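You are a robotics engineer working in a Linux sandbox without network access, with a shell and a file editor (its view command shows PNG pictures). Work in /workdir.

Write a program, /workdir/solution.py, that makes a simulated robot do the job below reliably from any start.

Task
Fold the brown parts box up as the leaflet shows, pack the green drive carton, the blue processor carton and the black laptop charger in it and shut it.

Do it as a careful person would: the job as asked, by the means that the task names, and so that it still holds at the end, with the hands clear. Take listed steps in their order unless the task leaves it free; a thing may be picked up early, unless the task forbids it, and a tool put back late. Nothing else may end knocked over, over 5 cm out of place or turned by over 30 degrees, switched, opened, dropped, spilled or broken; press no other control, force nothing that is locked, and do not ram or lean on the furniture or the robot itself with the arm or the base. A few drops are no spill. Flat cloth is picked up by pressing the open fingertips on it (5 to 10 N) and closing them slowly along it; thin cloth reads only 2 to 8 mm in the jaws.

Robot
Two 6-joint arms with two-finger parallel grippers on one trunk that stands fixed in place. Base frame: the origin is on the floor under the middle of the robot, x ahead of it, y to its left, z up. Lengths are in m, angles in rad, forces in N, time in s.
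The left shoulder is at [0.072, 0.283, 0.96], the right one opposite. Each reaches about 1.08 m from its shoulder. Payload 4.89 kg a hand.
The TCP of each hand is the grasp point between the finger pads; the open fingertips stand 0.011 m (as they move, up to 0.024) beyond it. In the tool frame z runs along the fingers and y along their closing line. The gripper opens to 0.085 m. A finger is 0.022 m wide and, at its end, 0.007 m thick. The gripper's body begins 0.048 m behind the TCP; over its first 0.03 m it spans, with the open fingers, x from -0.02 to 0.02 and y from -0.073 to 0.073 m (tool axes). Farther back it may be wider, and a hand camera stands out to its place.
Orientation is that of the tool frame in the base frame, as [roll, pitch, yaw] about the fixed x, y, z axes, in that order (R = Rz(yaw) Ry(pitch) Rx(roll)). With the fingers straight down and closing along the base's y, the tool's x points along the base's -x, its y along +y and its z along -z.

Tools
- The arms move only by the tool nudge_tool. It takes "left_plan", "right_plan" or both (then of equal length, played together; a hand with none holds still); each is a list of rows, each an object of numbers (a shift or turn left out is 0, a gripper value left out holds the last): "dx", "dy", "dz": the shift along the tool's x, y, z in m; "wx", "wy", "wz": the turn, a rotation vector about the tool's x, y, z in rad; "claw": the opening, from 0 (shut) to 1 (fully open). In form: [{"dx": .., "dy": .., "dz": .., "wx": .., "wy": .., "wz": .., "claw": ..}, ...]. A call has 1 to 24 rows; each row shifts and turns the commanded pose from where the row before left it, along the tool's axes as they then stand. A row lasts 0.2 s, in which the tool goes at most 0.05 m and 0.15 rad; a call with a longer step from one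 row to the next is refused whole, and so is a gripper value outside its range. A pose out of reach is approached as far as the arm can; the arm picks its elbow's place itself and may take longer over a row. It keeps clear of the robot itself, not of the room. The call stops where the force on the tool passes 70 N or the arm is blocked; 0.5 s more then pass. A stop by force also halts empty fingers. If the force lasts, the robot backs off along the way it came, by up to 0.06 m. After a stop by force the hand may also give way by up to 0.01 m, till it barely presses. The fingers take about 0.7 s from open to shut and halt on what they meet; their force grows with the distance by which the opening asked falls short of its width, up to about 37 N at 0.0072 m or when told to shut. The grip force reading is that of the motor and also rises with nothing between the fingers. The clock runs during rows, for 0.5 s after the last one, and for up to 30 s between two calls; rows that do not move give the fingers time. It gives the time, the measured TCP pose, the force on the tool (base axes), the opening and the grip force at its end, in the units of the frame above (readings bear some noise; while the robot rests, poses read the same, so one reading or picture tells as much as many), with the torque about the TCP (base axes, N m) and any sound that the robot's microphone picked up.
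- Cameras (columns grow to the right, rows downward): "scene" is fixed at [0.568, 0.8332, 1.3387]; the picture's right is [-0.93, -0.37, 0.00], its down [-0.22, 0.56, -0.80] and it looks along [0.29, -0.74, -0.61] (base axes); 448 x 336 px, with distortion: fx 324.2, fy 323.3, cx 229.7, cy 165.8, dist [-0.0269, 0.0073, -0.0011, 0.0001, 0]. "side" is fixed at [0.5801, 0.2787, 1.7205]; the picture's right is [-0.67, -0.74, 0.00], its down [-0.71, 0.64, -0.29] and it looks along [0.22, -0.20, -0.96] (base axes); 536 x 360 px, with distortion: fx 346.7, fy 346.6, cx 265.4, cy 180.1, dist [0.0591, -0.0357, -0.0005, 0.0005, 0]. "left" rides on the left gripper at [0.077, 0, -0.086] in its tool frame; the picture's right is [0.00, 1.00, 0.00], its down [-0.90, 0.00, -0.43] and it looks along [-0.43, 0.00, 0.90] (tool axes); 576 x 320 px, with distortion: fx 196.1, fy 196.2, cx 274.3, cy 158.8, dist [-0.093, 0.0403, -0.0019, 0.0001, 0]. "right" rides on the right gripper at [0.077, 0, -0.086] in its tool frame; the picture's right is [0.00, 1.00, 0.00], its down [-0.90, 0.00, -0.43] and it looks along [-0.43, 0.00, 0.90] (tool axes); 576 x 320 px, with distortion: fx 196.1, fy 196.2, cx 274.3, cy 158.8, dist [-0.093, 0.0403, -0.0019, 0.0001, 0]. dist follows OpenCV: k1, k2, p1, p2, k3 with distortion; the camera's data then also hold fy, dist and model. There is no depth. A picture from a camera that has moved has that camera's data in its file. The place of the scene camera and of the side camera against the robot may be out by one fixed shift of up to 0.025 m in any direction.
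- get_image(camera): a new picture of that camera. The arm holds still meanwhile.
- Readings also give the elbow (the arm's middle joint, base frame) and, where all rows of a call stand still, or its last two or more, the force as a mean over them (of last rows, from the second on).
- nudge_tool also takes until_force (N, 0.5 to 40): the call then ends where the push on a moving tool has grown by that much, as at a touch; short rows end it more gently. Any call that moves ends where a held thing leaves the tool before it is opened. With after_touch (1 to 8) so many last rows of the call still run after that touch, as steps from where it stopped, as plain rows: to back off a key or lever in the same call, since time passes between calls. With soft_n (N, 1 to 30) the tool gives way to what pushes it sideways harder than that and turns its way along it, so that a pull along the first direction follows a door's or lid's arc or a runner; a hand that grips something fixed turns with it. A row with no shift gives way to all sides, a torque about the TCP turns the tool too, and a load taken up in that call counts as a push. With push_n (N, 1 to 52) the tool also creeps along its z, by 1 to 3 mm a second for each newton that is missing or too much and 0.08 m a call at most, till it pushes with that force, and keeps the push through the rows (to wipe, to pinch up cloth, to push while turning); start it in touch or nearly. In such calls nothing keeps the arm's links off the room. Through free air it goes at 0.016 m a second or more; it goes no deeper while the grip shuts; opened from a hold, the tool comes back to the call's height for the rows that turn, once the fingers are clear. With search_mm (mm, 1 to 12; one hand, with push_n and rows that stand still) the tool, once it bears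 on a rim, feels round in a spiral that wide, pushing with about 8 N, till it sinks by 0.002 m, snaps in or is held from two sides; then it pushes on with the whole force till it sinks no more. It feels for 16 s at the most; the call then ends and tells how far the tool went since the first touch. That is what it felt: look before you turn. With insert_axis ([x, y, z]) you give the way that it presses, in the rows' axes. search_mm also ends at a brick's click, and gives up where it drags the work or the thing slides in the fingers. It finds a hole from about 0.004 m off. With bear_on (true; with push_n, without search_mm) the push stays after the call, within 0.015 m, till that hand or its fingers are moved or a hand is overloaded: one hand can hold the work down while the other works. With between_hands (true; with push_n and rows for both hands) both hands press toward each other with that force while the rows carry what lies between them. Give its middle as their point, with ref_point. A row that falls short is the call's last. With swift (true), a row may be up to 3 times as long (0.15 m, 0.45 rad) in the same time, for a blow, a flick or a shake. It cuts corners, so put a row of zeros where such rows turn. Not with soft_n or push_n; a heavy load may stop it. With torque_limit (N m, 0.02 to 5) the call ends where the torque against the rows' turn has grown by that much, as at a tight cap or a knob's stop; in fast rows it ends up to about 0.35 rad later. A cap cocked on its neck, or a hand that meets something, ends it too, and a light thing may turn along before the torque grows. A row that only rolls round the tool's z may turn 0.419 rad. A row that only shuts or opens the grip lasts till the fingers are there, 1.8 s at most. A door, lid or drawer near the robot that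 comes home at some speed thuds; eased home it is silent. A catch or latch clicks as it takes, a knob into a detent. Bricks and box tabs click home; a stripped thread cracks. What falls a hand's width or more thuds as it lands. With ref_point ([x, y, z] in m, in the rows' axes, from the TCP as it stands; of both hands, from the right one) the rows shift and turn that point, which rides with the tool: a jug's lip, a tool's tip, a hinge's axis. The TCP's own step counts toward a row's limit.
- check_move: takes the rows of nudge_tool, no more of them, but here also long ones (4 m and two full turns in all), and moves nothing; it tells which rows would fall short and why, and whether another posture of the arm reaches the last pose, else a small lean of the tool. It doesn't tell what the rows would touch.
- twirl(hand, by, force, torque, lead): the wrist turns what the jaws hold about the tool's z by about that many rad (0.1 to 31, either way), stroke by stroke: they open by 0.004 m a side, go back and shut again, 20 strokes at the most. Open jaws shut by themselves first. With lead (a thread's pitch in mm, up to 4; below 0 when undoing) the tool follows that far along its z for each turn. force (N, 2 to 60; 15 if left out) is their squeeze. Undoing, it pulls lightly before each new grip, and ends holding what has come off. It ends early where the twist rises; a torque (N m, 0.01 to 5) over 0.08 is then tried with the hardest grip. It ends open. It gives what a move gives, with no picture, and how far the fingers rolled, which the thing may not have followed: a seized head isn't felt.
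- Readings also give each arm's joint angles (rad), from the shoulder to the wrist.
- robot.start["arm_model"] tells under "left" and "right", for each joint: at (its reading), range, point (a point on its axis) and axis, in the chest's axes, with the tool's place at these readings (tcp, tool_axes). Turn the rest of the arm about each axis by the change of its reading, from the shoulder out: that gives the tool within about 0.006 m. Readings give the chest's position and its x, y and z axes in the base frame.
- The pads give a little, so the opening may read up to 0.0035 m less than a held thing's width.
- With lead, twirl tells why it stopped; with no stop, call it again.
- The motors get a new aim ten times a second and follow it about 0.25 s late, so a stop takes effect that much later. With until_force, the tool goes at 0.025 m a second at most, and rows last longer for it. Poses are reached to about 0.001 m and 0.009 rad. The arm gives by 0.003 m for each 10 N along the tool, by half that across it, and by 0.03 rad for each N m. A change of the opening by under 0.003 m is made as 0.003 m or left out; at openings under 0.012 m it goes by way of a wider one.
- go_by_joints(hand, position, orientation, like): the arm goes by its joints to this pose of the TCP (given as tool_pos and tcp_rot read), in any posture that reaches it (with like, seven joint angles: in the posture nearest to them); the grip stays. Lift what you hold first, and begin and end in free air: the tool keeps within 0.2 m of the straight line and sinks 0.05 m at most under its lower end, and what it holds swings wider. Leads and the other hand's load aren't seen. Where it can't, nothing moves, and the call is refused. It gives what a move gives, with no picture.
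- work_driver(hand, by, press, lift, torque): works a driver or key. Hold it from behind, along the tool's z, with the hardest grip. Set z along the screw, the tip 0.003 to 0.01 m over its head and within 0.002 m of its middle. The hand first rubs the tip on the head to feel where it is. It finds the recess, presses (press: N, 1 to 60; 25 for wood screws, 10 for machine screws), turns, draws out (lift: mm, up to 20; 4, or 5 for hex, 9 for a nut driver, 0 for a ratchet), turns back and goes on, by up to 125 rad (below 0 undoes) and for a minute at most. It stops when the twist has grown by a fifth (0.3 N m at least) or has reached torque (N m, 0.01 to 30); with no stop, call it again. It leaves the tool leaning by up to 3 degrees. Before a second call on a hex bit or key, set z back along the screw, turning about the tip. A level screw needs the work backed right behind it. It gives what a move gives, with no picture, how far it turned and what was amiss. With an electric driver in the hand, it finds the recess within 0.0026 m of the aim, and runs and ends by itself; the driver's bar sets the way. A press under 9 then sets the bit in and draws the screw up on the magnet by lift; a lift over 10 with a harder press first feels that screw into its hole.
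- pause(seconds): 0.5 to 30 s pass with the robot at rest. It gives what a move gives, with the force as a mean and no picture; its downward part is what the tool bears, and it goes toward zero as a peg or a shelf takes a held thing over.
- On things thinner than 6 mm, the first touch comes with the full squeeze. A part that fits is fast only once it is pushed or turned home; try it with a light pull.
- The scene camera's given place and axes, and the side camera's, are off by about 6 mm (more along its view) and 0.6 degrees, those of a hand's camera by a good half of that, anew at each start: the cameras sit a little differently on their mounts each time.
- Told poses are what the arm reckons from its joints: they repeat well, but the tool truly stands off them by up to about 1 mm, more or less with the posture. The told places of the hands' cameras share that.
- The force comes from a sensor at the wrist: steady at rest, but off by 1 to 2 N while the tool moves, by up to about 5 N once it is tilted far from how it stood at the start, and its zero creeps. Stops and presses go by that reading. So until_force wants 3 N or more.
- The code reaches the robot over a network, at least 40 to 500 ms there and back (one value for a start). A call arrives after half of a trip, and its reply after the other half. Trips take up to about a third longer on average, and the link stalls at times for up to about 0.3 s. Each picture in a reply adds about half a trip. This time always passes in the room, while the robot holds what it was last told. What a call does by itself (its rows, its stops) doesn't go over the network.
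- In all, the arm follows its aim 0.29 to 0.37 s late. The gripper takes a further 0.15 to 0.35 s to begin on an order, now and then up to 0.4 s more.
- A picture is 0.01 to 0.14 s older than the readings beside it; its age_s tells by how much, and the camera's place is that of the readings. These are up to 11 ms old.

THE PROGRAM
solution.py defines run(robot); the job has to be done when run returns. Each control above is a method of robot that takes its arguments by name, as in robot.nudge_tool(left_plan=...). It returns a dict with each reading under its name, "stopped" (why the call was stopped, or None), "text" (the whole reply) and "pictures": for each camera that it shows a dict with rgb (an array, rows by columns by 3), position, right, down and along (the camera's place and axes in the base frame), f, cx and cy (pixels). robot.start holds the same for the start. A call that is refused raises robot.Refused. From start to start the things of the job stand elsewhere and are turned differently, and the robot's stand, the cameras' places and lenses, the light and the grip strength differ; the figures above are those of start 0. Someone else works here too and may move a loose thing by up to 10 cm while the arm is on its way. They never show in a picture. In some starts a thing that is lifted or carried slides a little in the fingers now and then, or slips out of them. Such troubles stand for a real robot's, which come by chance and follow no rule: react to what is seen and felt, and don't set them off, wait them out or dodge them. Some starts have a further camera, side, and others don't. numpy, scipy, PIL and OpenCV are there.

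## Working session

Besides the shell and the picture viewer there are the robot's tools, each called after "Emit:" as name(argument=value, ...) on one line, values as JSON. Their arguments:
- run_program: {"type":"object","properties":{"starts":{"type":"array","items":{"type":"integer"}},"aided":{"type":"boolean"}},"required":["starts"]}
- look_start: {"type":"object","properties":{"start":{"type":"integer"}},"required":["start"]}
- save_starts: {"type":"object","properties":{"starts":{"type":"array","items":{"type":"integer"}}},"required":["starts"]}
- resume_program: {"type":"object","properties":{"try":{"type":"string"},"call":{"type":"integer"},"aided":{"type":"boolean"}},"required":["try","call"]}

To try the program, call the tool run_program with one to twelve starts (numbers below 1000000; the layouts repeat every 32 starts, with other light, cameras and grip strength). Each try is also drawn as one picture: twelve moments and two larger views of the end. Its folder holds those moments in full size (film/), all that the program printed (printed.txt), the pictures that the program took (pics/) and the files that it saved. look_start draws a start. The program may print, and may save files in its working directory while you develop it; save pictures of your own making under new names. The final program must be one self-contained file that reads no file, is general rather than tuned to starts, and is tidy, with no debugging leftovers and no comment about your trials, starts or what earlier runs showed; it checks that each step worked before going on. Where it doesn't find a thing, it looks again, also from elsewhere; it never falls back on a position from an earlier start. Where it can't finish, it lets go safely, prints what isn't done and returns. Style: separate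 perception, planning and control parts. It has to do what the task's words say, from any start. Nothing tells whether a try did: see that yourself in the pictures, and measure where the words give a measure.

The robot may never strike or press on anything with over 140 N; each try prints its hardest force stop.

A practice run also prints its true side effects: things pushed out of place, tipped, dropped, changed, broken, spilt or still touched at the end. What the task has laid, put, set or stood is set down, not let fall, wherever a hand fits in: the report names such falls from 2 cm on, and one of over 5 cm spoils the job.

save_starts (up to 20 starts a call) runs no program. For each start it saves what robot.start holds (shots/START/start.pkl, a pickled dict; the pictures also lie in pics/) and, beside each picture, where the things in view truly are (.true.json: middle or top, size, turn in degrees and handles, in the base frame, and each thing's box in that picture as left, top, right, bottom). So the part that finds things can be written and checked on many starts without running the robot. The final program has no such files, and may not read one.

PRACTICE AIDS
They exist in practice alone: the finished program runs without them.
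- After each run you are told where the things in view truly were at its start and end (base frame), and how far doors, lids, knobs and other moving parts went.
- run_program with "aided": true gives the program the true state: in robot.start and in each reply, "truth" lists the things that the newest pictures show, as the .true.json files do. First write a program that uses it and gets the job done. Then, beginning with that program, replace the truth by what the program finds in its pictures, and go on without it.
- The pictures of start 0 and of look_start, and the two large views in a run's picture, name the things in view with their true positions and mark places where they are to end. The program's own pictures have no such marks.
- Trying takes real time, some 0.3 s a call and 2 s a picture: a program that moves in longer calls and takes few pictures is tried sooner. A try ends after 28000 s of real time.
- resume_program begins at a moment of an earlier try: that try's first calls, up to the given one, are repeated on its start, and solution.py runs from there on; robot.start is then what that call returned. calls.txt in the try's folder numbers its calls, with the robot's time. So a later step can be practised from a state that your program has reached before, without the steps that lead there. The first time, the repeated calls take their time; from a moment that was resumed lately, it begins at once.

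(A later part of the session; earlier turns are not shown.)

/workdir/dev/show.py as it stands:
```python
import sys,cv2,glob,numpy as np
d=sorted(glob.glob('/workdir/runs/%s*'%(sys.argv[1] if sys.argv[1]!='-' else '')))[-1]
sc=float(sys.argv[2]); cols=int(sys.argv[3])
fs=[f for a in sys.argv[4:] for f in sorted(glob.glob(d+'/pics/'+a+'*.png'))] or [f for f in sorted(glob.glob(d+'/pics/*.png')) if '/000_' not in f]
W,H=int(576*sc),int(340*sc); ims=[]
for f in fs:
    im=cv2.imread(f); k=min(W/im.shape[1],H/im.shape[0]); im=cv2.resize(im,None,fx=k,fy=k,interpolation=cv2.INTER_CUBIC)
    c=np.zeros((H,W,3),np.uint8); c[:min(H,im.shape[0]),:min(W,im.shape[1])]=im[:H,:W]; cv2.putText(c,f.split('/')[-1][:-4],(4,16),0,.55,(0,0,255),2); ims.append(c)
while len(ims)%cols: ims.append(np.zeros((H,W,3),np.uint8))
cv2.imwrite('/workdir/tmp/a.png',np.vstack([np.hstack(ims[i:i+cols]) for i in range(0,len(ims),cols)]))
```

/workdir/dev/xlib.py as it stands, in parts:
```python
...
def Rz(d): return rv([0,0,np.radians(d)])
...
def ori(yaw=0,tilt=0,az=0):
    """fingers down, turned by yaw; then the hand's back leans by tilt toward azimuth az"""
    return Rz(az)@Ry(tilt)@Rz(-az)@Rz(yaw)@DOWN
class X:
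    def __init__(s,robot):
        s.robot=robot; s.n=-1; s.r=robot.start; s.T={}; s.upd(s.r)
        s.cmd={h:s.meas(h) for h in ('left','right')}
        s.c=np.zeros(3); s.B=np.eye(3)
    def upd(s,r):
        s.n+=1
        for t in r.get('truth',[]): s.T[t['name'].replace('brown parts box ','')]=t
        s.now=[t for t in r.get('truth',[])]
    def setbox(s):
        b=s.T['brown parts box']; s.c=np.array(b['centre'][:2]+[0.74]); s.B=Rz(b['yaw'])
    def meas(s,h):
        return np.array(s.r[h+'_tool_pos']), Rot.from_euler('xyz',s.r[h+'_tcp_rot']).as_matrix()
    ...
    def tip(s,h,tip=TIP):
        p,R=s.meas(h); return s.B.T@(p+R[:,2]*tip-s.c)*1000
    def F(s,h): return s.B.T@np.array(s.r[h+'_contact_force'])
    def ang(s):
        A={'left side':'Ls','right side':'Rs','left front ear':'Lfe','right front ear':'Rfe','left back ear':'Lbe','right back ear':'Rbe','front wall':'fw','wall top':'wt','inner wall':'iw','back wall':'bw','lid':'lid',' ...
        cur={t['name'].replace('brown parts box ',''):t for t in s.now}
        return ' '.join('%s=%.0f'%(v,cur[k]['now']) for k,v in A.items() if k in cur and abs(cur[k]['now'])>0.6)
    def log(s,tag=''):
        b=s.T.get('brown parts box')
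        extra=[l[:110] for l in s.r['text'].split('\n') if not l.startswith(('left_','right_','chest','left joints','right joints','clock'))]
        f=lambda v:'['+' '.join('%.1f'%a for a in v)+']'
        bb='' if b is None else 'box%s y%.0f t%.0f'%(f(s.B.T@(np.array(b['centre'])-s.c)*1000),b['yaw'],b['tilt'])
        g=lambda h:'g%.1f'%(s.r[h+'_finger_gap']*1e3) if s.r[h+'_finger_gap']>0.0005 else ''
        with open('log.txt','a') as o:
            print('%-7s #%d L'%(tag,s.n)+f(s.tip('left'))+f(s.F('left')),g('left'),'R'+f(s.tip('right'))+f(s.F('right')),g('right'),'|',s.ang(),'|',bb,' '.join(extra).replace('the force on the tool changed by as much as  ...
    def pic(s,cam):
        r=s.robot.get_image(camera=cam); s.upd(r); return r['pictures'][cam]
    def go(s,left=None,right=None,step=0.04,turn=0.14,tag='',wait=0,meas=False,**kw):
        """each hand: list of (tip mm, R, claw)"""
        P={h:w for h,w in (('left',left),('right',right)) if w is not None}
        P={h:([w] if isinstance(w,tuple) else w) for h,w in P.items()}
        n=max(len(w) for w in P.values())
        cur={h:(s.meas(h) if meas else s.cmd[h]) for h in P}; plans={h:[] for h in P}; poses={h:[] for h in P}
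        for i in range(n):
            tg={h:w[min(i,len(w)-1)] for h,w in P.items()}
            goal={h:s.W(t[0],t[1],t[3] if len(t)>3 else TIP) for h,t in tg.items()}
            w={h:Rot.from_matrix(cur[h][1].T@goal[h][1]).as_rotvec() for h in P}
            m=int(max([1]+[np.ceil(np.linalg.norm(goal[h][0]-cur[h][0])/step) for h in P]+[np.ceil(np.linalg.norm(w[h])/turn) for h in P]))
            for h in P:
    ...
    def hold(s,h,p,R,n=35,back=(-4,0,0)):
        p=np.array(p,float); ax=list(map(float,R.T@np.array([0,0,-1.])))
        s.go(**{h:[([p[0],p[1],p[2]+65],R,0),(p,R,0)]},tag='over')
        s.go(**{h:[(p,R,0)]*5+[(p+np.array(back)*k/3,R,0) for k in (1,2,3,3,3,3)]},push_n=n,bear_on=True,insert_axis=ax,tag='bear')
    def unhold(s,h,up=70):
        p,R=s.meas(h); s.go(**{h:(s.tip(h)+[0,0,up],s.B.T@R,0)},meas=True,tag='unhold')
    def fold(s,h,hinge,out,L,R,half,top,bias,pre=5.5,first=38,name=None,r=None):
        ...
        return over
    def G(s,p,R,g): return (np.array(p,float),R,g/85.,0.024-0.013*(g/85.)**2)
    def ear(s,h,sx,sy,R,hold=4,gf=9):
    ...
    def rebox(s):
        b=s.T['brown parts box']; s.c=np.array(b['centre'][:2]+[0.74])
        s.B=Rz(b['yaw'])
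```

View /workdir/start0/pics/000_scene.png

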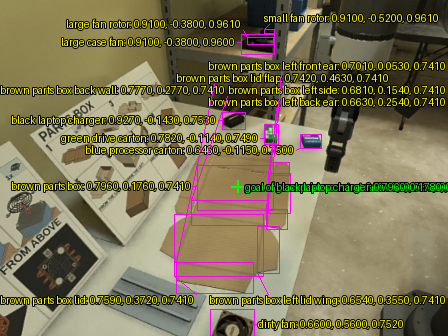

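```bash
cd /workdir; cat runs/012_start9/log.txt | cut -c1-260; ls runs/012_start9 runs/012_start9/pics; head -c 2500 shots/9/pics/000_side.true.json
```

```text
        #0 L[-28.5 230.3 239.4][0.0 0.0 -0.1] g85.2 R[-159.3 -456.9 258.4][0.1 0.2 0.2] g85.2 |  | box[0.0 0.0 1.0] y5 t0 
        #1 L[0.3 200.3 60.1][0.3 0.4 -0.5]  R[0.1 -30.2 60.0][-0.2 1.2 0.3]  |  | box[0.0 0.0 1.0] y5 t0 
        #2 L[0.2 200.3 10.0][0.2 0.1 -0.7]  R[0.8 -30.2 9.8][0.1 1.1 -0.1]  |  | box[0.0 0.0 1.0] y5 t0 
press   #3 L[0.1 200.0 2.9][-1.6 0.1 9.9]  R[0.7 -30.3 3.7][-2.9 0.6 10.9]  |  | box[0.0 0.0 1.0] y5 t0 
drag    #4 L[2.4 200.6 2.9][3.1 -1.0 9.5]  R[2.8 -31.5 3.7][3.3 -2.2 10.7]  |  | box[11.0 -1.0 1.0] y1 t0 
up      #5 L[-0.4 200.3 89.6][-0.2 0.0 -1.2]  R[0.0 -30.2 88.9][-0.7 0.8 -0.2]  |  | box[9.0 -1.0 2.0] y1 t0 
        #6 L[99.3 60.3 120.0][0.4 0.2 0.3]  R[0.0 -80.7 120.1][-1.1 1.7 0.2]  |  | box[9.0 -1.0 2.0] y1 t0 
        #7 L[99.3 60.3 120.0][0.4 0.2 0.3]  R[0.0 -80.7 120.1][-1.1 1.7 0.2]  |  | box[9.0 -1.0 2.0] y1 t0 
over    #8 L[91.6 59.7 120.1][0.4 -0.1 0.3]  R[0.4 -55.0 7.0][-0.3 1.2 0.0]  |  | box[0.0 0.0 2.0] y1 t0 
bear    #9 L[90.9 59.6 120.7][0.3 0.1 0.0]  R[0.7 -54.8 3.4][-1.1 0.1 35.4]  |  | box[0.0 0.0 1.0] y1 t0 
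        #11 L[-159.7 35.3 4.1][0.6 -0.0 0.2]  R[0.6 -54.8 3.4][-1.3 0.5 35.6]  |  | box[0.0 0.0 1.0] y1 t0 
pre     #12 L[-152.2 35.9 -1.7][-12.1 0.4 4.0]  R[0.9 -54.8 3.4][0.2 0.8 34.8]  |  | box[1.0 -0.0 1.0] y1 t0 
lift    #13 L[-143.1 36.5 27.3][-12.7 1.3 2.8]  R[1.5 -54.7 3.2][1.7 1.2 34.5]  | Ls=34 | box[1.0 -0.0 1.0] y1 t0 
back    #14 L[-159.0 36.0 0.7][-0.1 0.1 0.5]  R[1.5 -54.7 3.2][0.8 1.1 34.8]  | Ls=12 | box[1.0 -0.0 1.0] y1 t0 
bite    #15 L[-150.6 35.7 -1.8][-11.3 1.4 2.0]  R[1.5 -54.7 3.2][1.5 1.0 34.4]  | Ls=10 | box[1.0 -0.0 1.0] y0 t0 
arc65   #16 L[-122.7 35.2 32.6][-5.2 -1.1 2.2]  R[1.7 -54.7 3.3][1.5 1.2 34.5]  | Ls=65 | box[2.0 -0.0 1.0] y0 t0 
top     #17 L[-75.4 35.2 27.0][-4.0 -1.3 5.6]  R[1.7 -54.7 3.3][2.2 1.7 34.2]  | Ls=136 Lfe=-2 Lbe=-2 | box[2.0 -0.0 1.0] y0 t0 
pause   #18 L[-74.9 35.2 26.6][-3.1 -0.2 5.1]  R[1.7 -54.6 3.3][1.9 1.4 34.5]  | Ls=137 Lfe=-4 Lbe=-4 | box[2.0 -0.0 1.0] y0 t0 
rel     #19 L[-135.2 35.8 79.4][-0.0 -0.3 -0.3]  R[1.7 -54.6 3.3][1.8 1.3 34.4]  | Ls=81 Lfe=-1 Lbe=-1 | box[2.0 -0.0 1.0] y0 t0 
        #20 L[159.3 35.5 5.1][0.1 -0.0 0.1]  R[1.6 -54.6 3.3][1.3 1.5 34.7]  | Ls=81 Lfe=-1 Lbe=-1 | box[2.0 -0.0 1.0] y0 t0 
pre     #21 L[152.9 37.5 -0.3][14.2 3.1 0.5]  R[-0.1 -55.0 3.2][-2.2 -0.7 36.2]  | Ls=81 Lfe=-1 Lbe=-1 | box[0.0 0.0 1.0] y1 t0 
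lift    #22 L[138.2 35.1 28.1][0.1 -0.4 -0.4]  R[-0.4 -55.1 3.2][-2.4 -0.6 35.5]  | Ls=81 Rs=7 Lfe=-1 Lbe=-1 | box[-1.0 0.0 1.0] y1 t0 
back    #23 L[159.4 35.2 1.6][-0.4 -0.3 0.5]  R[-0.4 -55.1 3.2][-2.6 -0.3 35.9]  | Ls=81 Rs=7 Lfe=-1 Lbe=-1 | box[-1.0 0.0 1.0] y1 t0 
bite    #24 L[152.0 35.5 0.8][11.5 -0.0 1.4]  R[-0.4 -55.1 3.2][-3.0 -0.2 35.8]  | Ls=81 Rs=7 Lfe=-1 Lbe=-1 | box[-1.0 0.0 1.0] y1 t0 
arc65   #25 L[123.7 35.8 34.2][5.2 0.0 2.6]  R[-0.9 -54.7 3.5][-3.6 -0.1 35.9]  | Ls=81 Rs=65 Lfe=-1 Lbe=-1 | box[-2.0 0.0 1.0] y2 t0 
top     #26 L[76.4 35.2 27.7][2.4 0.9 4.3]  R[-0.8 -54.7 3.5][-3.2 -0.2 35.5]  | Ls=81 Rs=134 Lfe=-1 Lbe=-1 | box[-2.0 0.0 1.0] y2 t0 
pause   #27 L[76.1 35.3 27.4][1.8 1.2 4.1]  R[-0.8 -54.7 3.5][-3.5 -0.1 35.6]  | Ls=81 Rs=135 Lfe=-1 Rfe=-1 Lbe=-1 Rbe=-1 | box[-2.0 0.0 1.0] y2 t0 
rel     #28 L[135.2 35.1 80.3][0.2 -0.2 -0.6]  R[-0.7 -54.7 3.5][-3.4 -0.1 35.4]  | Ls=81 Rs=80 Lfe=-1 Rfe=-1 Lbe=-1 Rbe=-1 | box[-2.0 0.0 1.0] y2 t0 
        #30 L[138.6 124.1 76.5][0.3 -0.1 -0.3] g42.4 R[-0.7 -54.7 3.5][-3.6 -0.4 35.8]  | Ls=81 Rs=80 Lfe=-1 Rfe=-1 Rbe=-1 | box[-2.0 0.0 1.0] y2 t0 
        #31 L[138.5 123.7 14.8][0.2 -0.0 0.2] g42.4 R[-0.7 -54.7 3.5][-3.4 -0.1 35.4]  | Ls=81 Rs=80 Lfe=-1 Rfe=-1 Rbe=-1 | box[-2.0 0.0 1.0] y2 t0 
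ear     #32 L[89.9 51.4 14.2][-0.6 0.5 0.1] g42.8 R[-0.7 -54.6 3.5][-3.2 0.2 35.4]  | Ls=81 Rs=79 Lfe=-1 Rfe=-1 Rbe=147 | box[-2.0 0.0 1.0] y2 t0 
pinch   #33 L[88.6 51.5 16.8][-5.7 -0.3 0.2] g8.9 R[-0.6 -54.6 3.5][-3.0 0.3 35.4]  | Ls=81 Rs=87 Lfe=-1 Rfe=-1 Rbe=172 | box[-1.0 0.0 1.0] y2 t0 
pause   #34 L[88.8 51.4 16.8][-4.7 -0.6 -0.2] g8.9 R[-0.4 -54.6 3.5][-2.7 0.4 35.1]  | Ls=81 Rs=87 Lfe=-1 Rfe=-1 Rbe=172 | box[-1.0 0.0 1.0] y2 t0 
rel     #35 L[86.9 103.7 76.2][-0.4 -0.2 -0.5] g42.0 R[-0.5 -54.6 3.5][-2.8 0.6 35.1]  | Ls=81 Rs=79 Lfe=-1 Rfe=-1 Rbe=101 | box[-1.0 0.0 1.0] y2 t0 
        #36 L[86.9 103.7 76.2][-0.4 -0.2 -0.5] g42.0 R[-0.5 -54.6 3.5][-2.8 0.6 35.1]  | Ls=81 Rs=79 Lfe=-1 Rfe=-1 Rbe=101 | box[-1.0 0.0 1.0] y2 t0 
        #37 L[-137.8 123.2 75.1][0.5 -0.2 0.2] g42.0 R[-0.3 -54.6 3.5][-2.9 0.4 35.1]  | Ls=81 Rs=79 Lfe=-1 Rfe=-1 Lbe=-1 Rbe=101 | box[-1.0 0.0 1.0] y2 t0 
        #38 L[-138.7 123.1 14.1][-0.1 -0.2 0.2] g42.0 R[-0.4 -54.6 3.6][-2.6 0.2 35.2]  | Ls=81 Rs=79 Lfe=-1 Rfe=-1 Lbe=-1 Rbe=101 | box[-1.0 0.0 1.0] y2 t0 
ear     #39 L[-89.2 51.9 13.4][0.3 0.5 0.0] g42.0 R[-0.3 -54.5 3.6][-2.7 0.7 35.3]  | Ls=82 Rs=79 Lfe=-1 Rfe=-1 Lbe=142 Rbe=101 | box[-1.0 0.0 1.0] y2 t0 
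pinch   #40 L[-90.0 51.2 16.4][-2.0 -0.2 -0.2] g8.9 R[-0.3 -54.5 3.6][-2.5 0.4 35.0]  | Ls=90 Rs=79 Lfe=-1 Rfe=-1 Lbe=170 Rbe=101 | box[-1.0 0.0 1.0] y2 t0 
pause   #41 L[-90.0 51.2 16.4][-1.8 0.0 -0.3] g8.9 R[-0.3 -54.5 3.6][-2.5 0.5 35.2]  | Ls=90 Rs=79 Lfe=-1 Rfe=-1 Lbe=170 Rbe=101 | box[-1.0 0.0 1.0] y2 t0 
rel     #42 L[-86.9 103.1 75.7][-0.1 -0.2 -0.2] g41.5 R[-0.2 -54.5 3.6][-2.3 0.8 35.1]  | Ls=80 Rs=79 Lfe=-1 Rfe=-1 Lbe=100 Rbe=101 | box[-1.0 0.0 1.0] y2 t0 
        #43 L[-86.9 103.1 75.7][-0.1 -0.2 -0.2] g41.5 R[-0.2 -54.5 3.6][-2.3 0.8 35.1]  | Ls=80 Rs=79 Lfe=-1 Rfe=-1 Lbe=100 Rbe=101 | box[-1.0 0.0 1.0] y2 t0 
unhold  #44 L[-86.1 103.4 75.2][-0.5 0.0 -0.2] g41.5 R[-2.7 -53.6 73.9][-0.6 0.8 -0.6]  | Ls=80 Rs=79 Lfe=-1 Rfe=-1 Lbe=100 | box[-1.0 0.0 2.0] y1 t0 
        #45 L[-0.6 55.0 88.1][0.0 0.2 -1.9]  R[-2.4 -129.0 72.3][-0.4 1.0 -0.1]  | Ls=80 Rs=79 Lfe=-1 Rfe=-1 Lbe=100 Rbe=101 | box[-1.0 0.0 2.0] y1 t0 
over    #46 L[-0.2 39.7 5.8][0.2 0.2 -1.0]  R[-2.4 -129.1 72.3][-0.5 0.7 -0.1]  | Ls=80 Rs=79 Lfe=-1 Rfe=-1 Lbe=100 Rbe=101 | box[-1.0 0.0 2.0] y1 t0 
bear    #47 L[0.3 39.9 3.2][1.6 -0.1 34.5]  R[-2.9 -129.1 72.8][-0.4 1.1 -0.1]  | Ls=80 Rs=79 Lfe=-1 Rfe=-1 Lbe=100 Rbe=101 | box[-1.0 0.0 1.0] y1 t0 
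        #48 L[0.3 39.9 3.2][1.6 -0.1 35.0]  R[135.8 -122.3 57.3][-1.1 0.8 -0.3] g42.4 | Ls=80 Rs=79 Lfe=-1 Rfe=-1 Lbe=100 Rbe=101 | box[-1.0 0.0 1.0] y1 t0 
        #49 L[0.2 40.0 3.2][0.7 -0.0 35.2]  R[136.5 -124.0 -0.7][-0.6 -1.6 6.6] g48.0 | Ls=80 Rs=30 Lfe=-1 Rfe=-2 Lbe=100 Rbe=101 | box[-1.0 0.0 1.0] y1 t0 
ear     #50 L[-0.4 45.7 3.1][0.5 13.9 33.5]  R[88.3 -53.3 -1.2][-0.3 -5.7 8.0] g43.9 | Ls=80 Rs=82 Lfe=-1 Rfe=5 Lbe=100 Rbe=101 | box[1.1 7.0 1.0] y5 t0 
pinch   #51 L[-0.8 45.1 3.1][-1.5 13.4 34.4]  R[92.2 -53.3 4.9][9.5 -1.2 10.8] g11.2 | Ls=80 Rs=92 Lfe=-1 Rfe=6 Lbe=100 Rbe=101 | box[0.1 6.0 1.0] y5 t0 
pause   #52 L[-0.9 44.9 3.1][-1.5 12.9 34.4]  R[92.1 -53.4 4.9][9.0 -1.8 10.9] g11.2 | Ls=80 Rs=92 Lfe=-1 Rfe=6 Lbe=100 Rbe=101 | box[0.1 6.0 1.0] y5 t0 
rel     #53 L[-1.1 44.2 3.1][-1.4 10.7 34.6]  R[84.4 -101.2 57.8][-0.5 0.9 -0.5] g41.5 | Ls=80 Rs=60 Lfe=-1 Lbe=100 Rbe=101 | box[0.1 5.0 1.0] y5 t0 
        #54 L[-1.1 44.2 3.1][-1.4 10.7 34.6]  R[84.4 -101.2 57.8][-0.5 0.9 -0.5] g41.5 | Ls=80 Rs=60 Lfe=-1 Lbe=100 Rbe=101 | box[0.1 5.0 1.0] y5 t0 
        #55 L[-1.0 43.8 3.1][-1.4 9.9 34.5]  R[-141.1 -120.9 60.5][-0.6 1.0 0.1] g41.5 | Ls=80 Rs=60 Lfe=-1 Lbe=100 Rbe=101 | box[0.1 5.0 1.0] y5 t0 
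        #56 L[-0.9 43.6 3.4][-1.3 8.8 34.5]  R[-141.4 -121.8 -1.1][-0.8 1.3 0.3] g41.5 | Ls=80 Rs=60 Lfe=-1 Lbe=100 Rbe=101 | box[0.1 5.0 1.0] y5 t0 
ear     #57 L[-0.8 43.4 3.4][-0.3 8.2 33.9]  R[-89.9 -52.7 0.7][0.4 -4.1 7.4] g43.2 | Ls=81 Rs=60 Lfe=153 Lbe=100 Rbe=101 | box[0.1 4.0 1.0] y5 t0 
pinch   #58 L[-1.0 42.8 3.0][-1.5 7.6 34.2]  R[-89.5 -51.4 3.9][5.8 -0.3 7.9] g11.2 | Ls=80 Rs=60 Lfe=172 Lbe=100 Rbe=101 | box[0.1 4.0 1.0] y5 t0 
pause   #59 L[-1.0 42.7 3.0][-1.3 7.7 34.2]  R[-89.6 -51.5 3.9][5.4 -0.7 8.1] g11.2 | Ls=80 Rs=60 Lfe=172 Lbe=100 Rbe=101 | box[-0.9 4.0 1.0] y5 t0 
rel     #60 L[-0.9 42.4 3.0][-1.1 6.6 34.4]  R[-88.8 -101.6 60.1][-0.7 1.3 -0.2] g41.5 | Ls=79 Rs=60 Lfe=102 Lbe=100 Rbe=101 | box[0.1 4.0 1.0] y5 t0 
        #61 L[-0.9 42.4 3.0][-1.1 6.6 34.4]  R[-88.8 -101.6 60.1][-0.7 1.3 -0.2] g41.5 | Ls=79 Rs=60 Lfe=102 Lbe=100 Rbe=101 | box[0.1 4.0 1.0] y5 t0 
runs/012_start9:
calls.txt
film
film.png
log.txt
pics
printed.txt
solution.py

runs/012_start9/pics:
000_left.json
000_left.png
000_right.json
000_right.png
000_scene.json
000_scene.png
000_side.json
000_side.png
009_left.json
009_left.png
012_left.json
012_left.png
039_left.json
039_left.png
049_left.json
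049_left.png
059_left.json
059_left.png
073_right.json
073_right.png
081_right.json
081_right.png
082_scene.json
082_scene.png
{"time_s": 0.0, "things": [{"name": "brown parts box", "centre": [0.754, 0.135, 0.741], "size": [0.183, 0.153, 0.003], "yaw": 5.0, "tilt": 0, "foot_top_z": [0.74, 0.743], "box": [197, 162, 260, 229]}, {"name": "green drive carton", "centre": [0.766, -0.129, 0.749], "size": [0.1, 0.04, 0.018], "yaw": -117.0, "tilt": 0, "foot_top_z": [0.74, 0.758], "box": [303, 193, 340, 226]}, {"name": "brown parts box inside", "top": [0.754, 0.137, 0.743], "size": [0.156, 0.116], "yaw": 5.0}, {"name": "blue processor carton", "centre": [0.646, -0.146, 0.75], "size": [0.055, 0.055, 0.02], "yaw": -104.0, "tilt": 0, "foot_top_z": [0.74, 0.76], "box": [306, 237, 333, 266]}, {"name": "black laptop charger", "centre": [0.919, -0.127, 0.753], "size": [0.072, 0.044, 0.026], "yaw": 103.0, "tilt": 0, "foot_top_z": [0.74, 0.766], "box": [317, 152, 343, 169]}, {"name": "brown parts box lid", "centre": [0.739, 0.334, 0.741], "moves": "turns", "axis": [1.0, 0.08, 0.0], "pivot": [0.744, 0.263, 0.741], "now": 0.0, "shut_open": [90.0, 0.0], "box": [128, 156, 191, 217]}, {"name": "brown parts box lid flap", "centre": [0.731, 0.426, 0.741], "handles": [[0.73, 0.44, 0.741]], "moves": "turns", "axis": [1.0, 0.08, 0.0], "pivot": [0.733, 0.405, 0.741], "now": 0.0, "shut_open": [90.0, 0.0], "box": [115, 157, 142, 208]}, {"name": "brown parts box left lid wing", "centre": [0.632, 0.329, 0.741], "handles": [[0.616, 0.339, 0.741]], "moves": "turns", "axis": [-0.08, 1.0, 0.0], "pivot": [0.652, 0.327, 0.741], "now": 0.0, "shut_open": [90.0, 0.0], "box": [131, 211, 176, 230]}, {"name": "large fan rotor", "centre": [0.91, -0.38, 0.961], "moves": "turns", "axis": [0.0, 0.0, 1.0], "pivot": [0.91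, -0.38, 0.957], "now": 0.0, "shut_open": [0.0, 360.0], "box": [420, 128, 466, 169]}, {"name": "large case fan", "centre": [0.91, -0.38, 0.96], "size": [0.12, 0.12, 0.025], "yaw": -90.0, "tilt": 0, "foot_top_z": [0.948, 0.973], "box": [413, 125, 470, 178]}, {"name": "brown parts box back wall", "centre": [0.746, 0.237, 0.741], "moves": "turns", "axis": [1.0, 0.08, 0.0], "pivot": [0.748, 0.212, 0.741], "now": -0.0, "shut_open": [90.0, 0.0], "box": [178, 160, 209, 221]}, {"name": "brown parts box right lid wing", "centre": [0.844, 0.346, 0.741], "handles": [[0.859, 0.359, 0.741]], "moves": "turns", "axis": [0.08, -1.0, 0.0], "pivot": [0.825, 0.341, 0.741], "now": 0.0, "shut_open": [90.0, 0.0], "box": [149, 143, 189, 161]}, {"name": "brown parts box left back ear", "centre": [0.63, 0.228, 0.741], "handles": [[0.638, 0
```

```bash
cd /workdir; python3 dev/show.py 012 1.0 3; ls tmp
```

```text
a.png
all0.png
all1.png
b.png
left.png
right.png
scene.png
side.png
```

View /workdir/tmp/a.png

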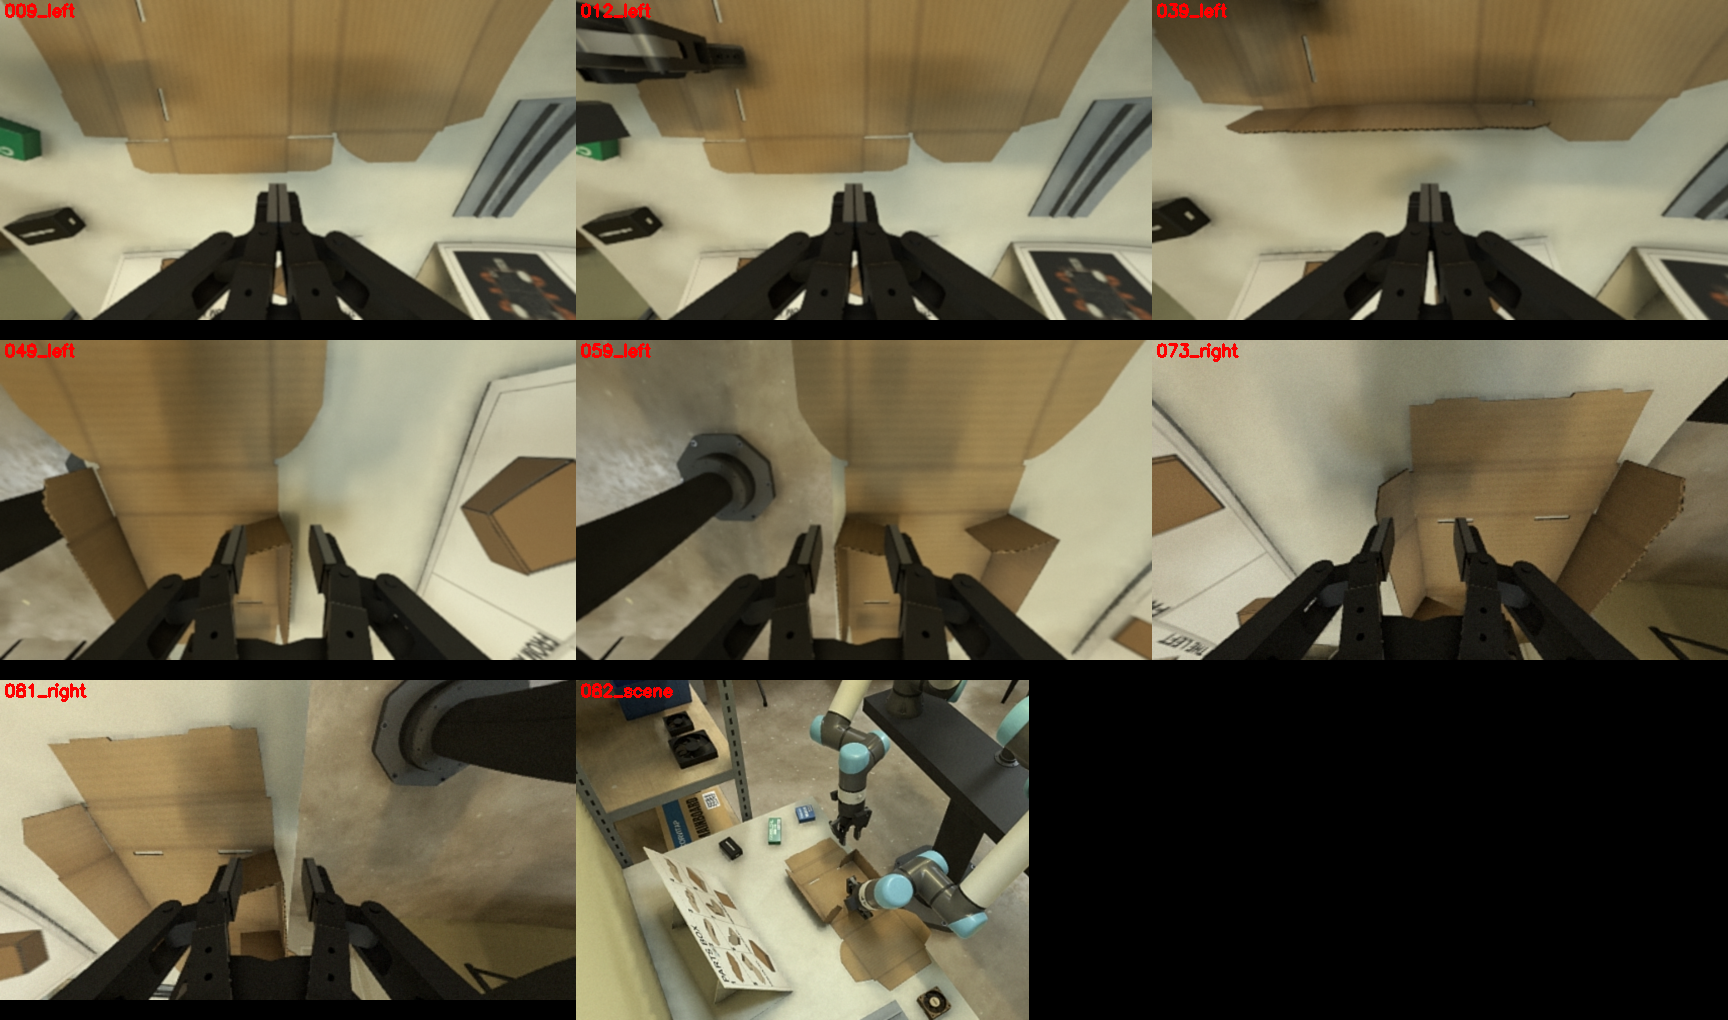

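```bash
cd /workdir; python3 - <<'E'
s=open('dev/xlib.py').read()
s=s.replace("meas=True,tag='unhold')","meas=True,tag='unhold'); s.cmd[h]=s.meas(h)")
s=s.replace("0.024-0.013*(g/85.)**2","0.024-0.013*(g/85.)**3")
open('dev/xlib.py','w').write(s)
E
cat > dev/e.py <<'E'
def run(robot):
    x=X(robot); x.c=np.array([0.688,0.162,0.74]); x.B=Rz(1); x.pic('scene'); x.rebox(); x.log()
    x.unhold('right',100)
    x.go(left=([0,55,90],ori(0,30,90),0),right=([0,-130,90],ori(90,10,-90),0))
    x.hold('left',[0,40,7],ori(0,30,90))
    x.ear('right',1,-1,ori(90,10,-110),hold=0,gf=9)
    x.ear('right',-1,-1,ori(90,10,-110),hold=0,gf=18)
    x.pic('right'); x.pic('scene')
    R=ori(90); h='right'; hinge=np.array([0,-76.5,0]); out=np.array([0,-1.,0]); Z=np.array([0,0,1.]); L=107.5; half=11; bias=-1.0; pre=3.5
    def arc(a,pre,dz=0):
        a=np.radians(a); return (hinge+out*(half+(L-pre)*np.cos(a))+Z*((L-pre)*np.sin(a)+dz),R,0)
    far=hinge+out*(L+half+6)
    x.go(right=[(far+Z*85,R,0),(far+Z*4,R,0)]); x.cmd[h]=x.meas(h)
    x.go(right=[(far-Z*1,R,0),arc(0,0,bias),arc(0,pre,bias)],step=0.003,tag='pre')
    for a0,a1 in ((1,10),(10,20),(20,35),(35,50),(50,65)):
        x.go(right=[arc(a,pre,bias*max(0,1-a/20)) for a in np.linspace(a0,a1,8)],tag='lift')
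    x.pic('scene')
E
cat dev/xlib.py dev/e.py > solution.py
```

```text
(no output)
```

Emit:
resume_program(try="012_start9", call=43, aided=true)

```text
start 9: the program ran to its end; ended at 188 s after 25 calls; force stops 0; side effects: parts box is still touched; picture: runs/013_start9/film.png
truly, at the start (base frame, m): brown parts box middle [0.754, 0.135, 0.741], turned 5.0 degrees; green drive carton middle [0.766, -0.129, 0.749], turned -117.0 degrees; brown parts box inside top [0.754, 0.137, 0.743], turned 5.0 degrees; blue processor carton middle [0.646, -0.146, 0.75], turned -104.0 degrees; black laptop charger middle [0.919, -0.127, 0.753], turned 103.0 degrees; brown parts box lid middle [0.739, 0.334, 0.741], turned to 0.0 degrees (shut 90.0, open 0.0); brown parts box lid flap middle [0.731, 0.426, 0.741], turned to 0.0 degrees (shut 90.0, open 0.0); brown parts box left lid wing middle [0.632, 0.329, 0.741], turned to 0.0 degrees (shut 90.0, open 0.0); large fan rotor middle [0.91, -0.38, 0.961], turned to 0.0 degrees (shut 0.0, open 360.0); large case fan middle [0.91, -0.38, 0.96], turned -90.0 degrees; brown parts box back wall middle [0.746, 0.237, 0.741], turned to -0.0 degrees (shut 90.0, open 0.0); brown parts box right lid wing middle [0.844, 0.346, 0.741], turned to 0.0 degrees (shut 90.0, open 0.0); brown parts box left back ear middle [0.63, 0.228, 0.741], turned to 0.0 degrees (shut 90.0, open 0.0); dirty fan middle [0.66, 0.56, 0.752], turned -90.0 degrees; brown parts box right back ear middle [0.863, 0.246, 0.741], turned to 0.0 degrees (shut 90.0, open 0.0); small fan rotor middle [0.91, -0.52, 0.961], turned to 0.0 degrees (shut 0.0, open 360.0)
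truly, at the end (base frame, m): brown parts box middle [0.688, 0.159, 0.741], turned 1.0 degrees; green drive carton middle [0.841, -0.165, 0.749], turned -111.0 degrees; brown parts box inside top [0.688, 0.161, 0.743], turned 1.0 degrees; blue processor carton middle [0.646, -0.146, 0.75], turned -104.0 degrees; black laptop charger middle [0.919, -0.127, 0.753], turned 103.0 degrees; brown parts box back wall middle [0.685, 0.262, 0.742], turned to 0.0 degrees (shut 90.0, open 0.0); brown parts box left back ear middle [0.617, 0.226, 0.772], turned to 99.7 degrees (shut 90.0, open 0.0); brown parts box right back ear middle [0.755, 0.229, 0.772], turned to 100.9 degrees (shut 90.0, open 0.0); brown parts box left side middle [0.591, 0.157, 0.767], turned to 78.7 degrees (shut 90.0, open 0.0); brown parts box right side middle [0.784, 0.162, 0.767], turned to 78.6 degrees (shut 90.0, open 0.0); brown parts box wall top middle [0.691, 0.028, 0.742], turned to -0.4 degrees (shut 90.0, open 0.0); brown parts box inner wall middle [0.692, 0.0, 0.742], turned to -0.5 degrees (shut 90.0, open 0.0); brown parts box front wall middle [0.69, 0.057, 0.742], turned to 0.6 degrees (shut 90.0, open 0.0); brown parts box left front ear middle [0.622, 0.081, 0.772], turned to 83.2 degrees (shut 90.0, open 0.0); brown parts box right front ear middle [0.757, 0.089, 0.772], turned to 92.2 degrees (shut 90.0, open 0.0); brown parts box lid middle [0.682, 0.358, 0.742], turned to -0.0 degrees (shut 90.0, open 0.0)
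truly, parts that move: brown parts box lid turns from 90 (shut) to 0 (open) degrees: 0 at the start, 0 to 0 on the way, -0 at the end; brown parts box lid flap turns from 90 (shut) to 0 (open) degrees: 0 at the start, 0 to 0 on the way, 0 at the end; brown parts box left lid wing turns from 90 (shut) to 0 (open) degrees: 0 at the start, 0 to 0 on the way, 0 at the end; large fan rotor turns from 0 (shut) to 360 (open) degrees: 0 at the start, 0 to 0 on the way, 0 at the end; brown parts box back wall turns from 90 (shut) to 0 (open) degrees: -0 at the start, -0 to -0 on the way, 0 at the end; brown parts box right lid wing turns from 90 (shut) to 0 (open) degrees: 0 at the start, 0 to 0.1 on the way, 0.1 at the end; brown parts box left back ear turns from 90 (shut) to 0 (open) degrees: 0 at the start, -4.1 to 170.1 on the way, 99.7 at the end; brown parts box right back ear turns from 90 (shut) to 0 (open) degrees: 0 at the start, -1.4 to 172 on the way, 100.9 at the end
```

```bash
cd /workdir; dev/last | cut -c1-230
```

```text
runs/013_start9
        #1 L[-84.0 104.6 75.7][-0.3 -0.4 -0.1] g41.5 R[-0.1 -54.5 3.4][-2.7 0.7 35.6]  | Ls=80 Rs=79 Lfe=-1 Rfe=-1 Lbe=100 Rbe=101 | box[0.0 0.0 1.0] y2 t0 taken
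unhold  #2 L[-83.3 104.6 75.1][-0.3 0.3 -0.2] g41.5 R[-2.6 -52.5 84.1][-0.7 1.2 -0.2]  | Ls=80 Rs=79 Lfe=-1 Rfe=-1 Lbe=100 | box[0.0 0.0 2.0] y1 t0 
        #3 L[0.2 55.5 89.1][-0.2 0.4 -1.0]  R[-0.1 -130.1 89.7][-0.7 1.3 0.0]  | Ls=80 Rs=79 Lfe=-1 Rfe=-1 Lbe=100 Rbe=101 | box[0.0 0.0 2.0] y1 t0 
over    #4 L[0.3 40.4 6.9][0.1 0.5 -1.0]  R[-0.2 -130.6 89.7][-0.2 1.2 0.1]  | Ls=80 Rs=79 Lfe=-1 Rfe=-1 Lbe=100 Rbe=101 | box[0.0 0.0 2.0] y1 t0 
bear    #5 L[0.4 40.2 3.0][0.6 -0.3 34.2]  R[-0.7 -130.8 90.3][-0.2 1.5 0.1]  | Ls=80 Rs=79 Lfe=-1 Rfe=-1 Lbe=100 Rbe=101 | box[0.0 0.0 1.0] y1 t0 
        #6 L[0.4 40.2 3.0][0.5 -0.5 34.7]  R[138.8 -123.7 79.5][-1.1 0.7 0.0] g42.4 | Ls=80 Rs=79 Lfe=-1 Rfe=-1 Lbe=100 Rbe=101 | box[0.0 0.0 1.0] y1 t0 
        #7 L[0.4 40.2 3.1][0.6 -0.4 34.6]  R[139.0 -123.1 17.1][-0.9 0.8 0.5] g42.4 | Ls=80 Rs=79 Lfe=-1 Rfe=-1 Lbe=100 Rbe=101 | box[0.0 0.0 1.0] y1 t0 
ear     #8 L[0.4 40.2 3.0][0.3 -0.1 34.7]  R[90.0 -50.8 17.2][-0.7 0.5 0.1] g42.4 | Ls=80 Rs=78 Lfe=-1 Rfe=144 Lbe=100 Rbe=101 | box[0.0 0.0 1.0] y1 t0 
pinch   #9 L[0.4 40.2 3.1][0.7 -0.2 34.0]  R[91.2 -51.2 19.1][-2.7 1.5 1.3] g10.3 | Ls=80 Rs=88 Lfe=-1 Rfe=172 Lbe=100 Rbe=101 | box[0.0 0.0 1.0] y1 t0 
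rel     #10 L[0.4 40.3 3.0][0.6 -0.2 34.3]  R[86.8 -102.8 78.3][-0.7 1.2 -0.4] g42.0 | Ls=80 Rs=79 Lfe=-1 Rfe=92 Lbe=100 Rbe=101 | box[0.0 0.0 1.0] y1 t0 
        #11 L[0.4 40.3 3.1][0.6 -0.2 34.3]  R[-138.4 -122.5 77.4][-0.5 1.1 0.2] g42.0 | Ls=80 Rs=79 Lfe=-1 Rfe=92 Lbe=100 Rbe=101 | box[0.0 0.0 1.0] y1 t0 
        #12 L[0.4 40.3 3.1][0.4 -0.0 34.3]  R[-137.8 -122.6 16.4][-1.0 1.1 0.4] g42.0 | Ls=80 Rs=79 Lfe=-1 Rfe=92 Lbe=100 Rbe=101 | box[0.0 0.0 1.0] y1 t0 
ear     #13 L[0.4 40.3 3.1][0.7 -0.3 34.4]  R[-88.3 -51.0 17.1][-0.6 0.4 0.4] g42.0 | Ls=80 Rs=79 Lfe=141 Rfe=92 Lbe=100 Rbe=101 | box[0.0 0.0 1.0] y1 t0 
pinch   #14 L[0.4 40.3 3.0][0.1 -0.5 34.7]  R[-89.5 -50.8 17.9][-0.2 0.8 0.2] g18.4 | Ls=81 Rs=79 Lfe=158 Rfe=92 Lbe=100 Rbe=101 | box[0.0 0.0 1.0] y1 t0 
rel     #15 L[0.4 40.3 3.1][0.5 -0.5 34.1]  R[-85.6 -102.3 78.6][-0.8 1.1 -0.4] g42.4 | Ls=79 Rs=79 Lfe=83 Rfe=92 Lbe=100 Rbe=101 | box[0.0 0.0 1.0] y1 t0 
        #18 L[0.4 40.3 3.0][0.5 -0.5 34.3]  R[0.7 -200.7 4.1][-0.8 0.8 0.2]  | Ls=79 Rs=79 Lfe=83 Rfe=92 Lbe=100 Rbe=101 | box[0.0 0.0 1.0] y1 t0 
pre     #19 L[0.4 40.3 3.1][0.9 -0.0 34.3]  R[0.1 -194.7 0.2][-1.8 -7.2 2.7]  | Ls=79 Rs=79 Lfe=83 Rfe=92 Lbe=100 Rbe=101 | box[0.0 0.0 1.0] y1 t0 
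lift    #20 L[0.4 40.4 3.1][0.4 0.8 34.4]  R[0.1 -192.8 17.3][-1.3 -6.8 0.1]  | Ls=79 Rs=79 Lfe=83 Rfe=92 Lbe=100 Rbe=101 fw=5 wt=4 iw=4 | box[0.0 0.0 1.0] y1 t0 
lift    #21 L[0.4 40.6 3.1][0.6 0.8 34.2]  R[0.1 -187.3 35.7][-0.9 -6.0 1.0]  | Ls=79 Rs=79 Lfe=83 Rfe=92 Lbe=100 Rbe=101 fw=11 wt=9 iw=8 | box[0.0 0.0 1.0] y1 t0 
lift    #22 L[0.3 40.7 3.1][0.4 0.9 34.5]  R[-0.2 -172.5 59.7][-0.7 0.6 -0.5]  | Ls=79 Rs=79 Lfe=83 Rfe=92 Lbe=100 Rbe=101 | box[0.0 0.0 1.0] y1 t0 
lift    #23 L[0.4 40.7 3.1][0.3 1.1 34.5]  R[0.1 -154.3 80.0][-0.4 0.6 -0.4]  | Ls=79 Rs=79 Lfe=83 Rfe=92 Lbe=100 Rbe=101 | box[0.0 0.0 1.0] y1 t0 
lift    #24 L[0.4 40.7 3.1][0.1 0.9 34.3]  R[-0.5 -131.4 94.1][-0.2 0.0 0.1]  | Ls=79 Rs=79 Lfe=83 Rfe=92 Lbe=100 Rbe=101 | box[0.0 0.0 1.0] y1 t0 
```

```bash
cd /workdir; python3 - <<'E'
s=open('dev/xlib.py').read()
a=s.index("    def log(s,tag=''):"); b=s.index("    def pic(s,cam):")
s=s[:a]+'''    def log(s,tag=''):
        b=s.T.get('brown parts box')
        extra=[l[:110] for l in s.r['text'].split('\\n') if not l.startswith(('left_','right_','chest','left joints','right joints','clock','taken'))]
        f=lambda v:'['+' '.join('%.1f'%a for a in v)+']'
        last=s.__dict__.setdefault('last',{}); out=[]
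        def ch(k,v,tol):
            v=np.array(v,float)
            if k in last and np.all(np.abs(v-last[k])<tol): return False
            last[k]=v; return True
        for h in ('left','right'):
            g=s.r[h+'_finger_gap']*1e3
            if ch(h,list(s.tip(h))+list(s.F(h)/2)+[g],1.2): out.append(h[0].upper()+f(s.tip(h))+f(s.F(h))+('g%.1f'%g if g>.5 else '')+('/%.0fN'%s.r[h+'_finger_force'] if g>.5 and s.r[h+'_finger_force']>3 else ''))
        cur={t['name'].replace('brown parts box ',''):t for t in s.now}
        out+=['%s=%.0f'%(v,cur[k]['now']) for k,v in A.items() if k in cur and ch(k,[cur[k]['now']],0.9)]
        if b is not None:
            v=list(s.B.T@(np.array(b['centre'])-s.c)*1000)+[b['yaw'],b['tilt']]
            if ch('box',v,1.6): out.append('box'+' '.join('%.0f'%a for a in v))
        with open('log.txt','a') as o:
            print('%s#%d'%(tag,s.n+s.n0),' '.join(out),' '.join(extra).replace('the force on the tool changed by as much as was asked; the commanded pose now l','')[:100],file=o)
'''+s[b:]
a=s.index("    def ang(s):"); b=s.index("    def log(s,tag=''):")
s=s[:a]+s[b:]
s=s.replace("class X:\n    def __init__(s,robot):\n","A={'left side':'Ls','right side':'Rs','left front ear':'Lfe','right front ear':'Rfe','left back ear':'Lbe','right back ear':'Rbe','front wall':'fw','wall top':'wt','inner wall':'iw','back wall':'bw','lid':'lid','lid flap':'flap','left lid wing':'Lw','right lid wing':'Rw'}\nclass X:\n    def __init__(s,robot,n0=0):\n        s.n0=n0\n")
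open('dev/xlib.py','w').write(s)
E
tail -12 runs/013_start9/calls.txt | cut -c1-150
cat > dev/e.py <<'E'
def run(robot):
    x=X(robot,61); x.c=np.array([0.688,0.159,0.74]); x.B=Rz(1); x.pic('scene'); x.log()
    R=ori(90); h='right'; hinge=np.array([0,-76.5,0]); out=np.array([0,-1.,0]); Z=np.array([0,0,1.]); L=107.5; half=11; bias=-2.5
    def arc(a,pre,dz=0):
        a=np.radians(a); return (hinge+out*(half+(L-pre)*np.cos(a))+Z*((L-pre)*np.sin(a)+dz),R,0)
    far=hinge+out*(L+half+6)
    x.go(right=[(far-Z*1,R,0),arc(0,0,bias),arc(0,4.5,bias)],step=0.003,tag='pre')
    pre=lambda a: 4.5+4*min(1,a/28)**2
    for a0,a1 in ((1,15),(15,22),(22,28),(28,35),(35,45)):
        x.go(right=[arc(a,pre(a),bias*max(0,1-a/20)) for a in np.linspace(a0,a1,5)],tag='lift')
    x.go(right=[(far+Z*60,R,0),(far+Z*3,R,0)],tag='back')
    x.pic('scene')
E
cat dev/xlib.py dev/e.py > solution.py
```

```text
57 168.0 s nudge_tool
58 171.8 s nudge_tool
59 171.8 s get_image
60 171.9 s get_image
61 174.1 s nudge_tool
62 176.1 s nudge_tool
63 178.4 s nudge_tool
64 180.8 s nudge_tool
65 183.2 s nudge_tool
66 185.5 s nudge_tool
67 187.8 s nudge_tool
68 187.9 s get_image
```

Emit:
resume_program(try="013_start9", call=61, aided=true)

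```text
start 9: the program ran to its end; ended at 187 s after 9 calls; force stops 0; side effects: parts box is still touched; picture: runs/014_start9/film.png
truly, at the start (base frame, m): brown parts box middle [0.754, 0.135, 0.741], turned 5.0 degrees; green drive carton middle [0.766, -0.129, 0.749], turned -117.0 degrees; brown parts box inside top [0.754, 0.137, 0.743], turned 5.0 degrees; blue processor carton middle [0.646, -0.146, 0.75], turned -104.0 degrees; black laptop charger middle [0.919, -0.127, 0.753], turned 103.0 degrees; brown parts box lid middle [0.739, 0.334, 0.741], turned to 0.0 degrees (shut 90.0, open 0.0); brown parts box lid flap middle [0.731, 0.426, 0.741], turned to 0.0 degrees (shut 90.0, open 0.0); brown parts box left lid wing middle [0.632, 0.329, 0.741], turned to 0.0 degrees (shut 90.0, open 0.0); large fan rotor middle [0.91, -0.38, 0.961], turned to 0.0 degrees (shut 0.0, open 360.0); large case fan middle [0.91, -0.38, 0.96], turned -90.0 degrees; brown parts box back wall middle [0.746, 0.237, 0.741], turned to -0.0 degrees (shut 90.0, open 0.0); brown parts box right lid wing middle [0.844, 0.346, 0.741], turned to 0.0 degrees (shut 90.0, open 0.0); brown parts box left back ear middle [0.63, 0.228, 0.741], turned to 0.0 degrees (shut 90.0, open 0.0); dirty fan middle [0.66, 0.56, 0.752], turned -90.0 degrees; brown parts box right back ear middle [0.863, 0.246, 0.741], turned to 0.0 degrees (shut 90.0, open 0.0); small fan rotor middle [0.91, -0.52, 0.961], turned to 0.0 degrees (shut 0.0, open 360.0)
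truly, at the end (base frame, m): brown parts box middle [0.688, 0.159, 0.741], turned 2.0 degrees; green drive carton middle [0.841, -0.165, 0.749], turned -111.0 degrees; brown parts box inside top [0.688, 0.161, 0.743], turned 2.0 degrees; blue processor carton middle [0.646, -0.146, 0.75], turned -104.0 degrees; black laptop charger middle [0.919, -0.127, 0.753], turned 103.0 degrees; brown parts box inner wall middle [0.692, 0.0, 0.744], turned to -1.5 degrees (shut 90.0, open 0.0); brown parts box back wall middle [0.685, 0.262, 0.741], turned to 0.0 degrees (shut 90.0, open 0.0); brown parts box left back ear middle [0.617, 0.226, 0.772], turned to 99.7 degrees (shut 90.0, open 0.0); brown parts box right back ear middle [0.755, 0.229, 0.772], turned to 100.9 degrees (shut 90.0, open 0.0); brown parts box wall top middle [0.691, 0.028, 0.742], turned to 6.0 degrees (shut 90.0, open 0.0); brown parts box front wall middle [0.69, 0.057, 0.742], turned to 0.1 degrees (shut 90.0, open 0.0); brown parts box left side middle [0.591, 0.157, 0.767], turned to 78.7 degrees (shut 90.0, open 0.0); brown parts box right side middle [0.784, 0.162, 0.767], turned to 78.6 degrees (shut 90.0, open 0.0); brown parts box left front ear middle [0.622, 0.081, 0.772], turned to 83.2 degrees (shut 90.0, open 0.0); brown parts box right front ear middle [0.757, 0.089, 0.772], turned to 92.2 degrees (shut 90.0, open 0.0); brown parts box lid middle [0.682, 0.359, 0.742], turned to -0.0 degrees (shut 90.0, open 0.0)
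truly, parts that move: brown parts box lid turns from 90 (shut) to 0 (open) degrees: 0 at the start, 0 to 0 on the way, -0 at the end; brown parts box lid flap turns from 90 (shut) to 0 (open) degrees: 0 at the start, 0 to 0 on the way, 0 at the end; brown parts box left lid wing turns from 90 (shut) to 0 (open) degrees: 0 at the start, 0 to 0 on the way, 0 at the end; large fan rotor turns from 0 (shut) to 360 (open) degrees: 0 at the start, 0 to 0 on the way, 0 at the end; brown parts box back wall turns from 90 (shut) to 0 (open) degrees: -0 at the start, -0 to -0 on the way, 0 at the end; brown parts box right lid wing turns from 90 (shut) to 0 (open) degrees: 0 at the start, 0 to 0 on the way, 0 at the end; brown parts box left back ear turns from 90 (shut) to 0 (open) degrees: 0 at the start, 0 to 99.8 on the way, 99.7 at the end; brown parts box right back ear turns from 90 (shut) to 0 (open) degrees: 0 at the start, 0 to 100.9 on the way, 100.9 at the end
```

```bash
cd /workdir; dev/last | cut -c1-230
```

```text
runs/014_start9
#62 L[-0.3 40.2 3.1][0.5 -0.5 34.3] R[3.9 -200.4 4.2][-0.8 0.8 0.2] Ls=79 Rs=79 Lfe=83 Rfe=92 Lbe=100 Rbe=101 fw=0 wt=-0 iw=-0 bw=0 lid=-0 box0 0 1 1 0 
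pre#63 R[0.5 -194.5 0.3][-3.3 -11.4 7.9] 
lift#64 R[0.6 -190.4 25.4][-0.9 -9.6 1.0] fw=6 wt=9 iw=8 
lift#65 R[0.4 -184.5 38.3][-0.5 -9.5 2.7] fw=8 wt=14 iw=13 
lift#66 L[-0.4 40.8 3.1][1.8 2.2 33.8] R[0.5 -177.3 47.4][-0.3 -7.0 2.8] wt=24 iw=14 
lift#67 R[0.1 -168.7 56.4][-0.7 0.6 -0.3] fw=0 wt=6 iw=-2 
lift#68 R[0.2 -157.3 69.6][-0.7 0.8 0.0] 
back#69 R[-0.3 -200.9 2.8][-0.3 0.9 0.0] 
```

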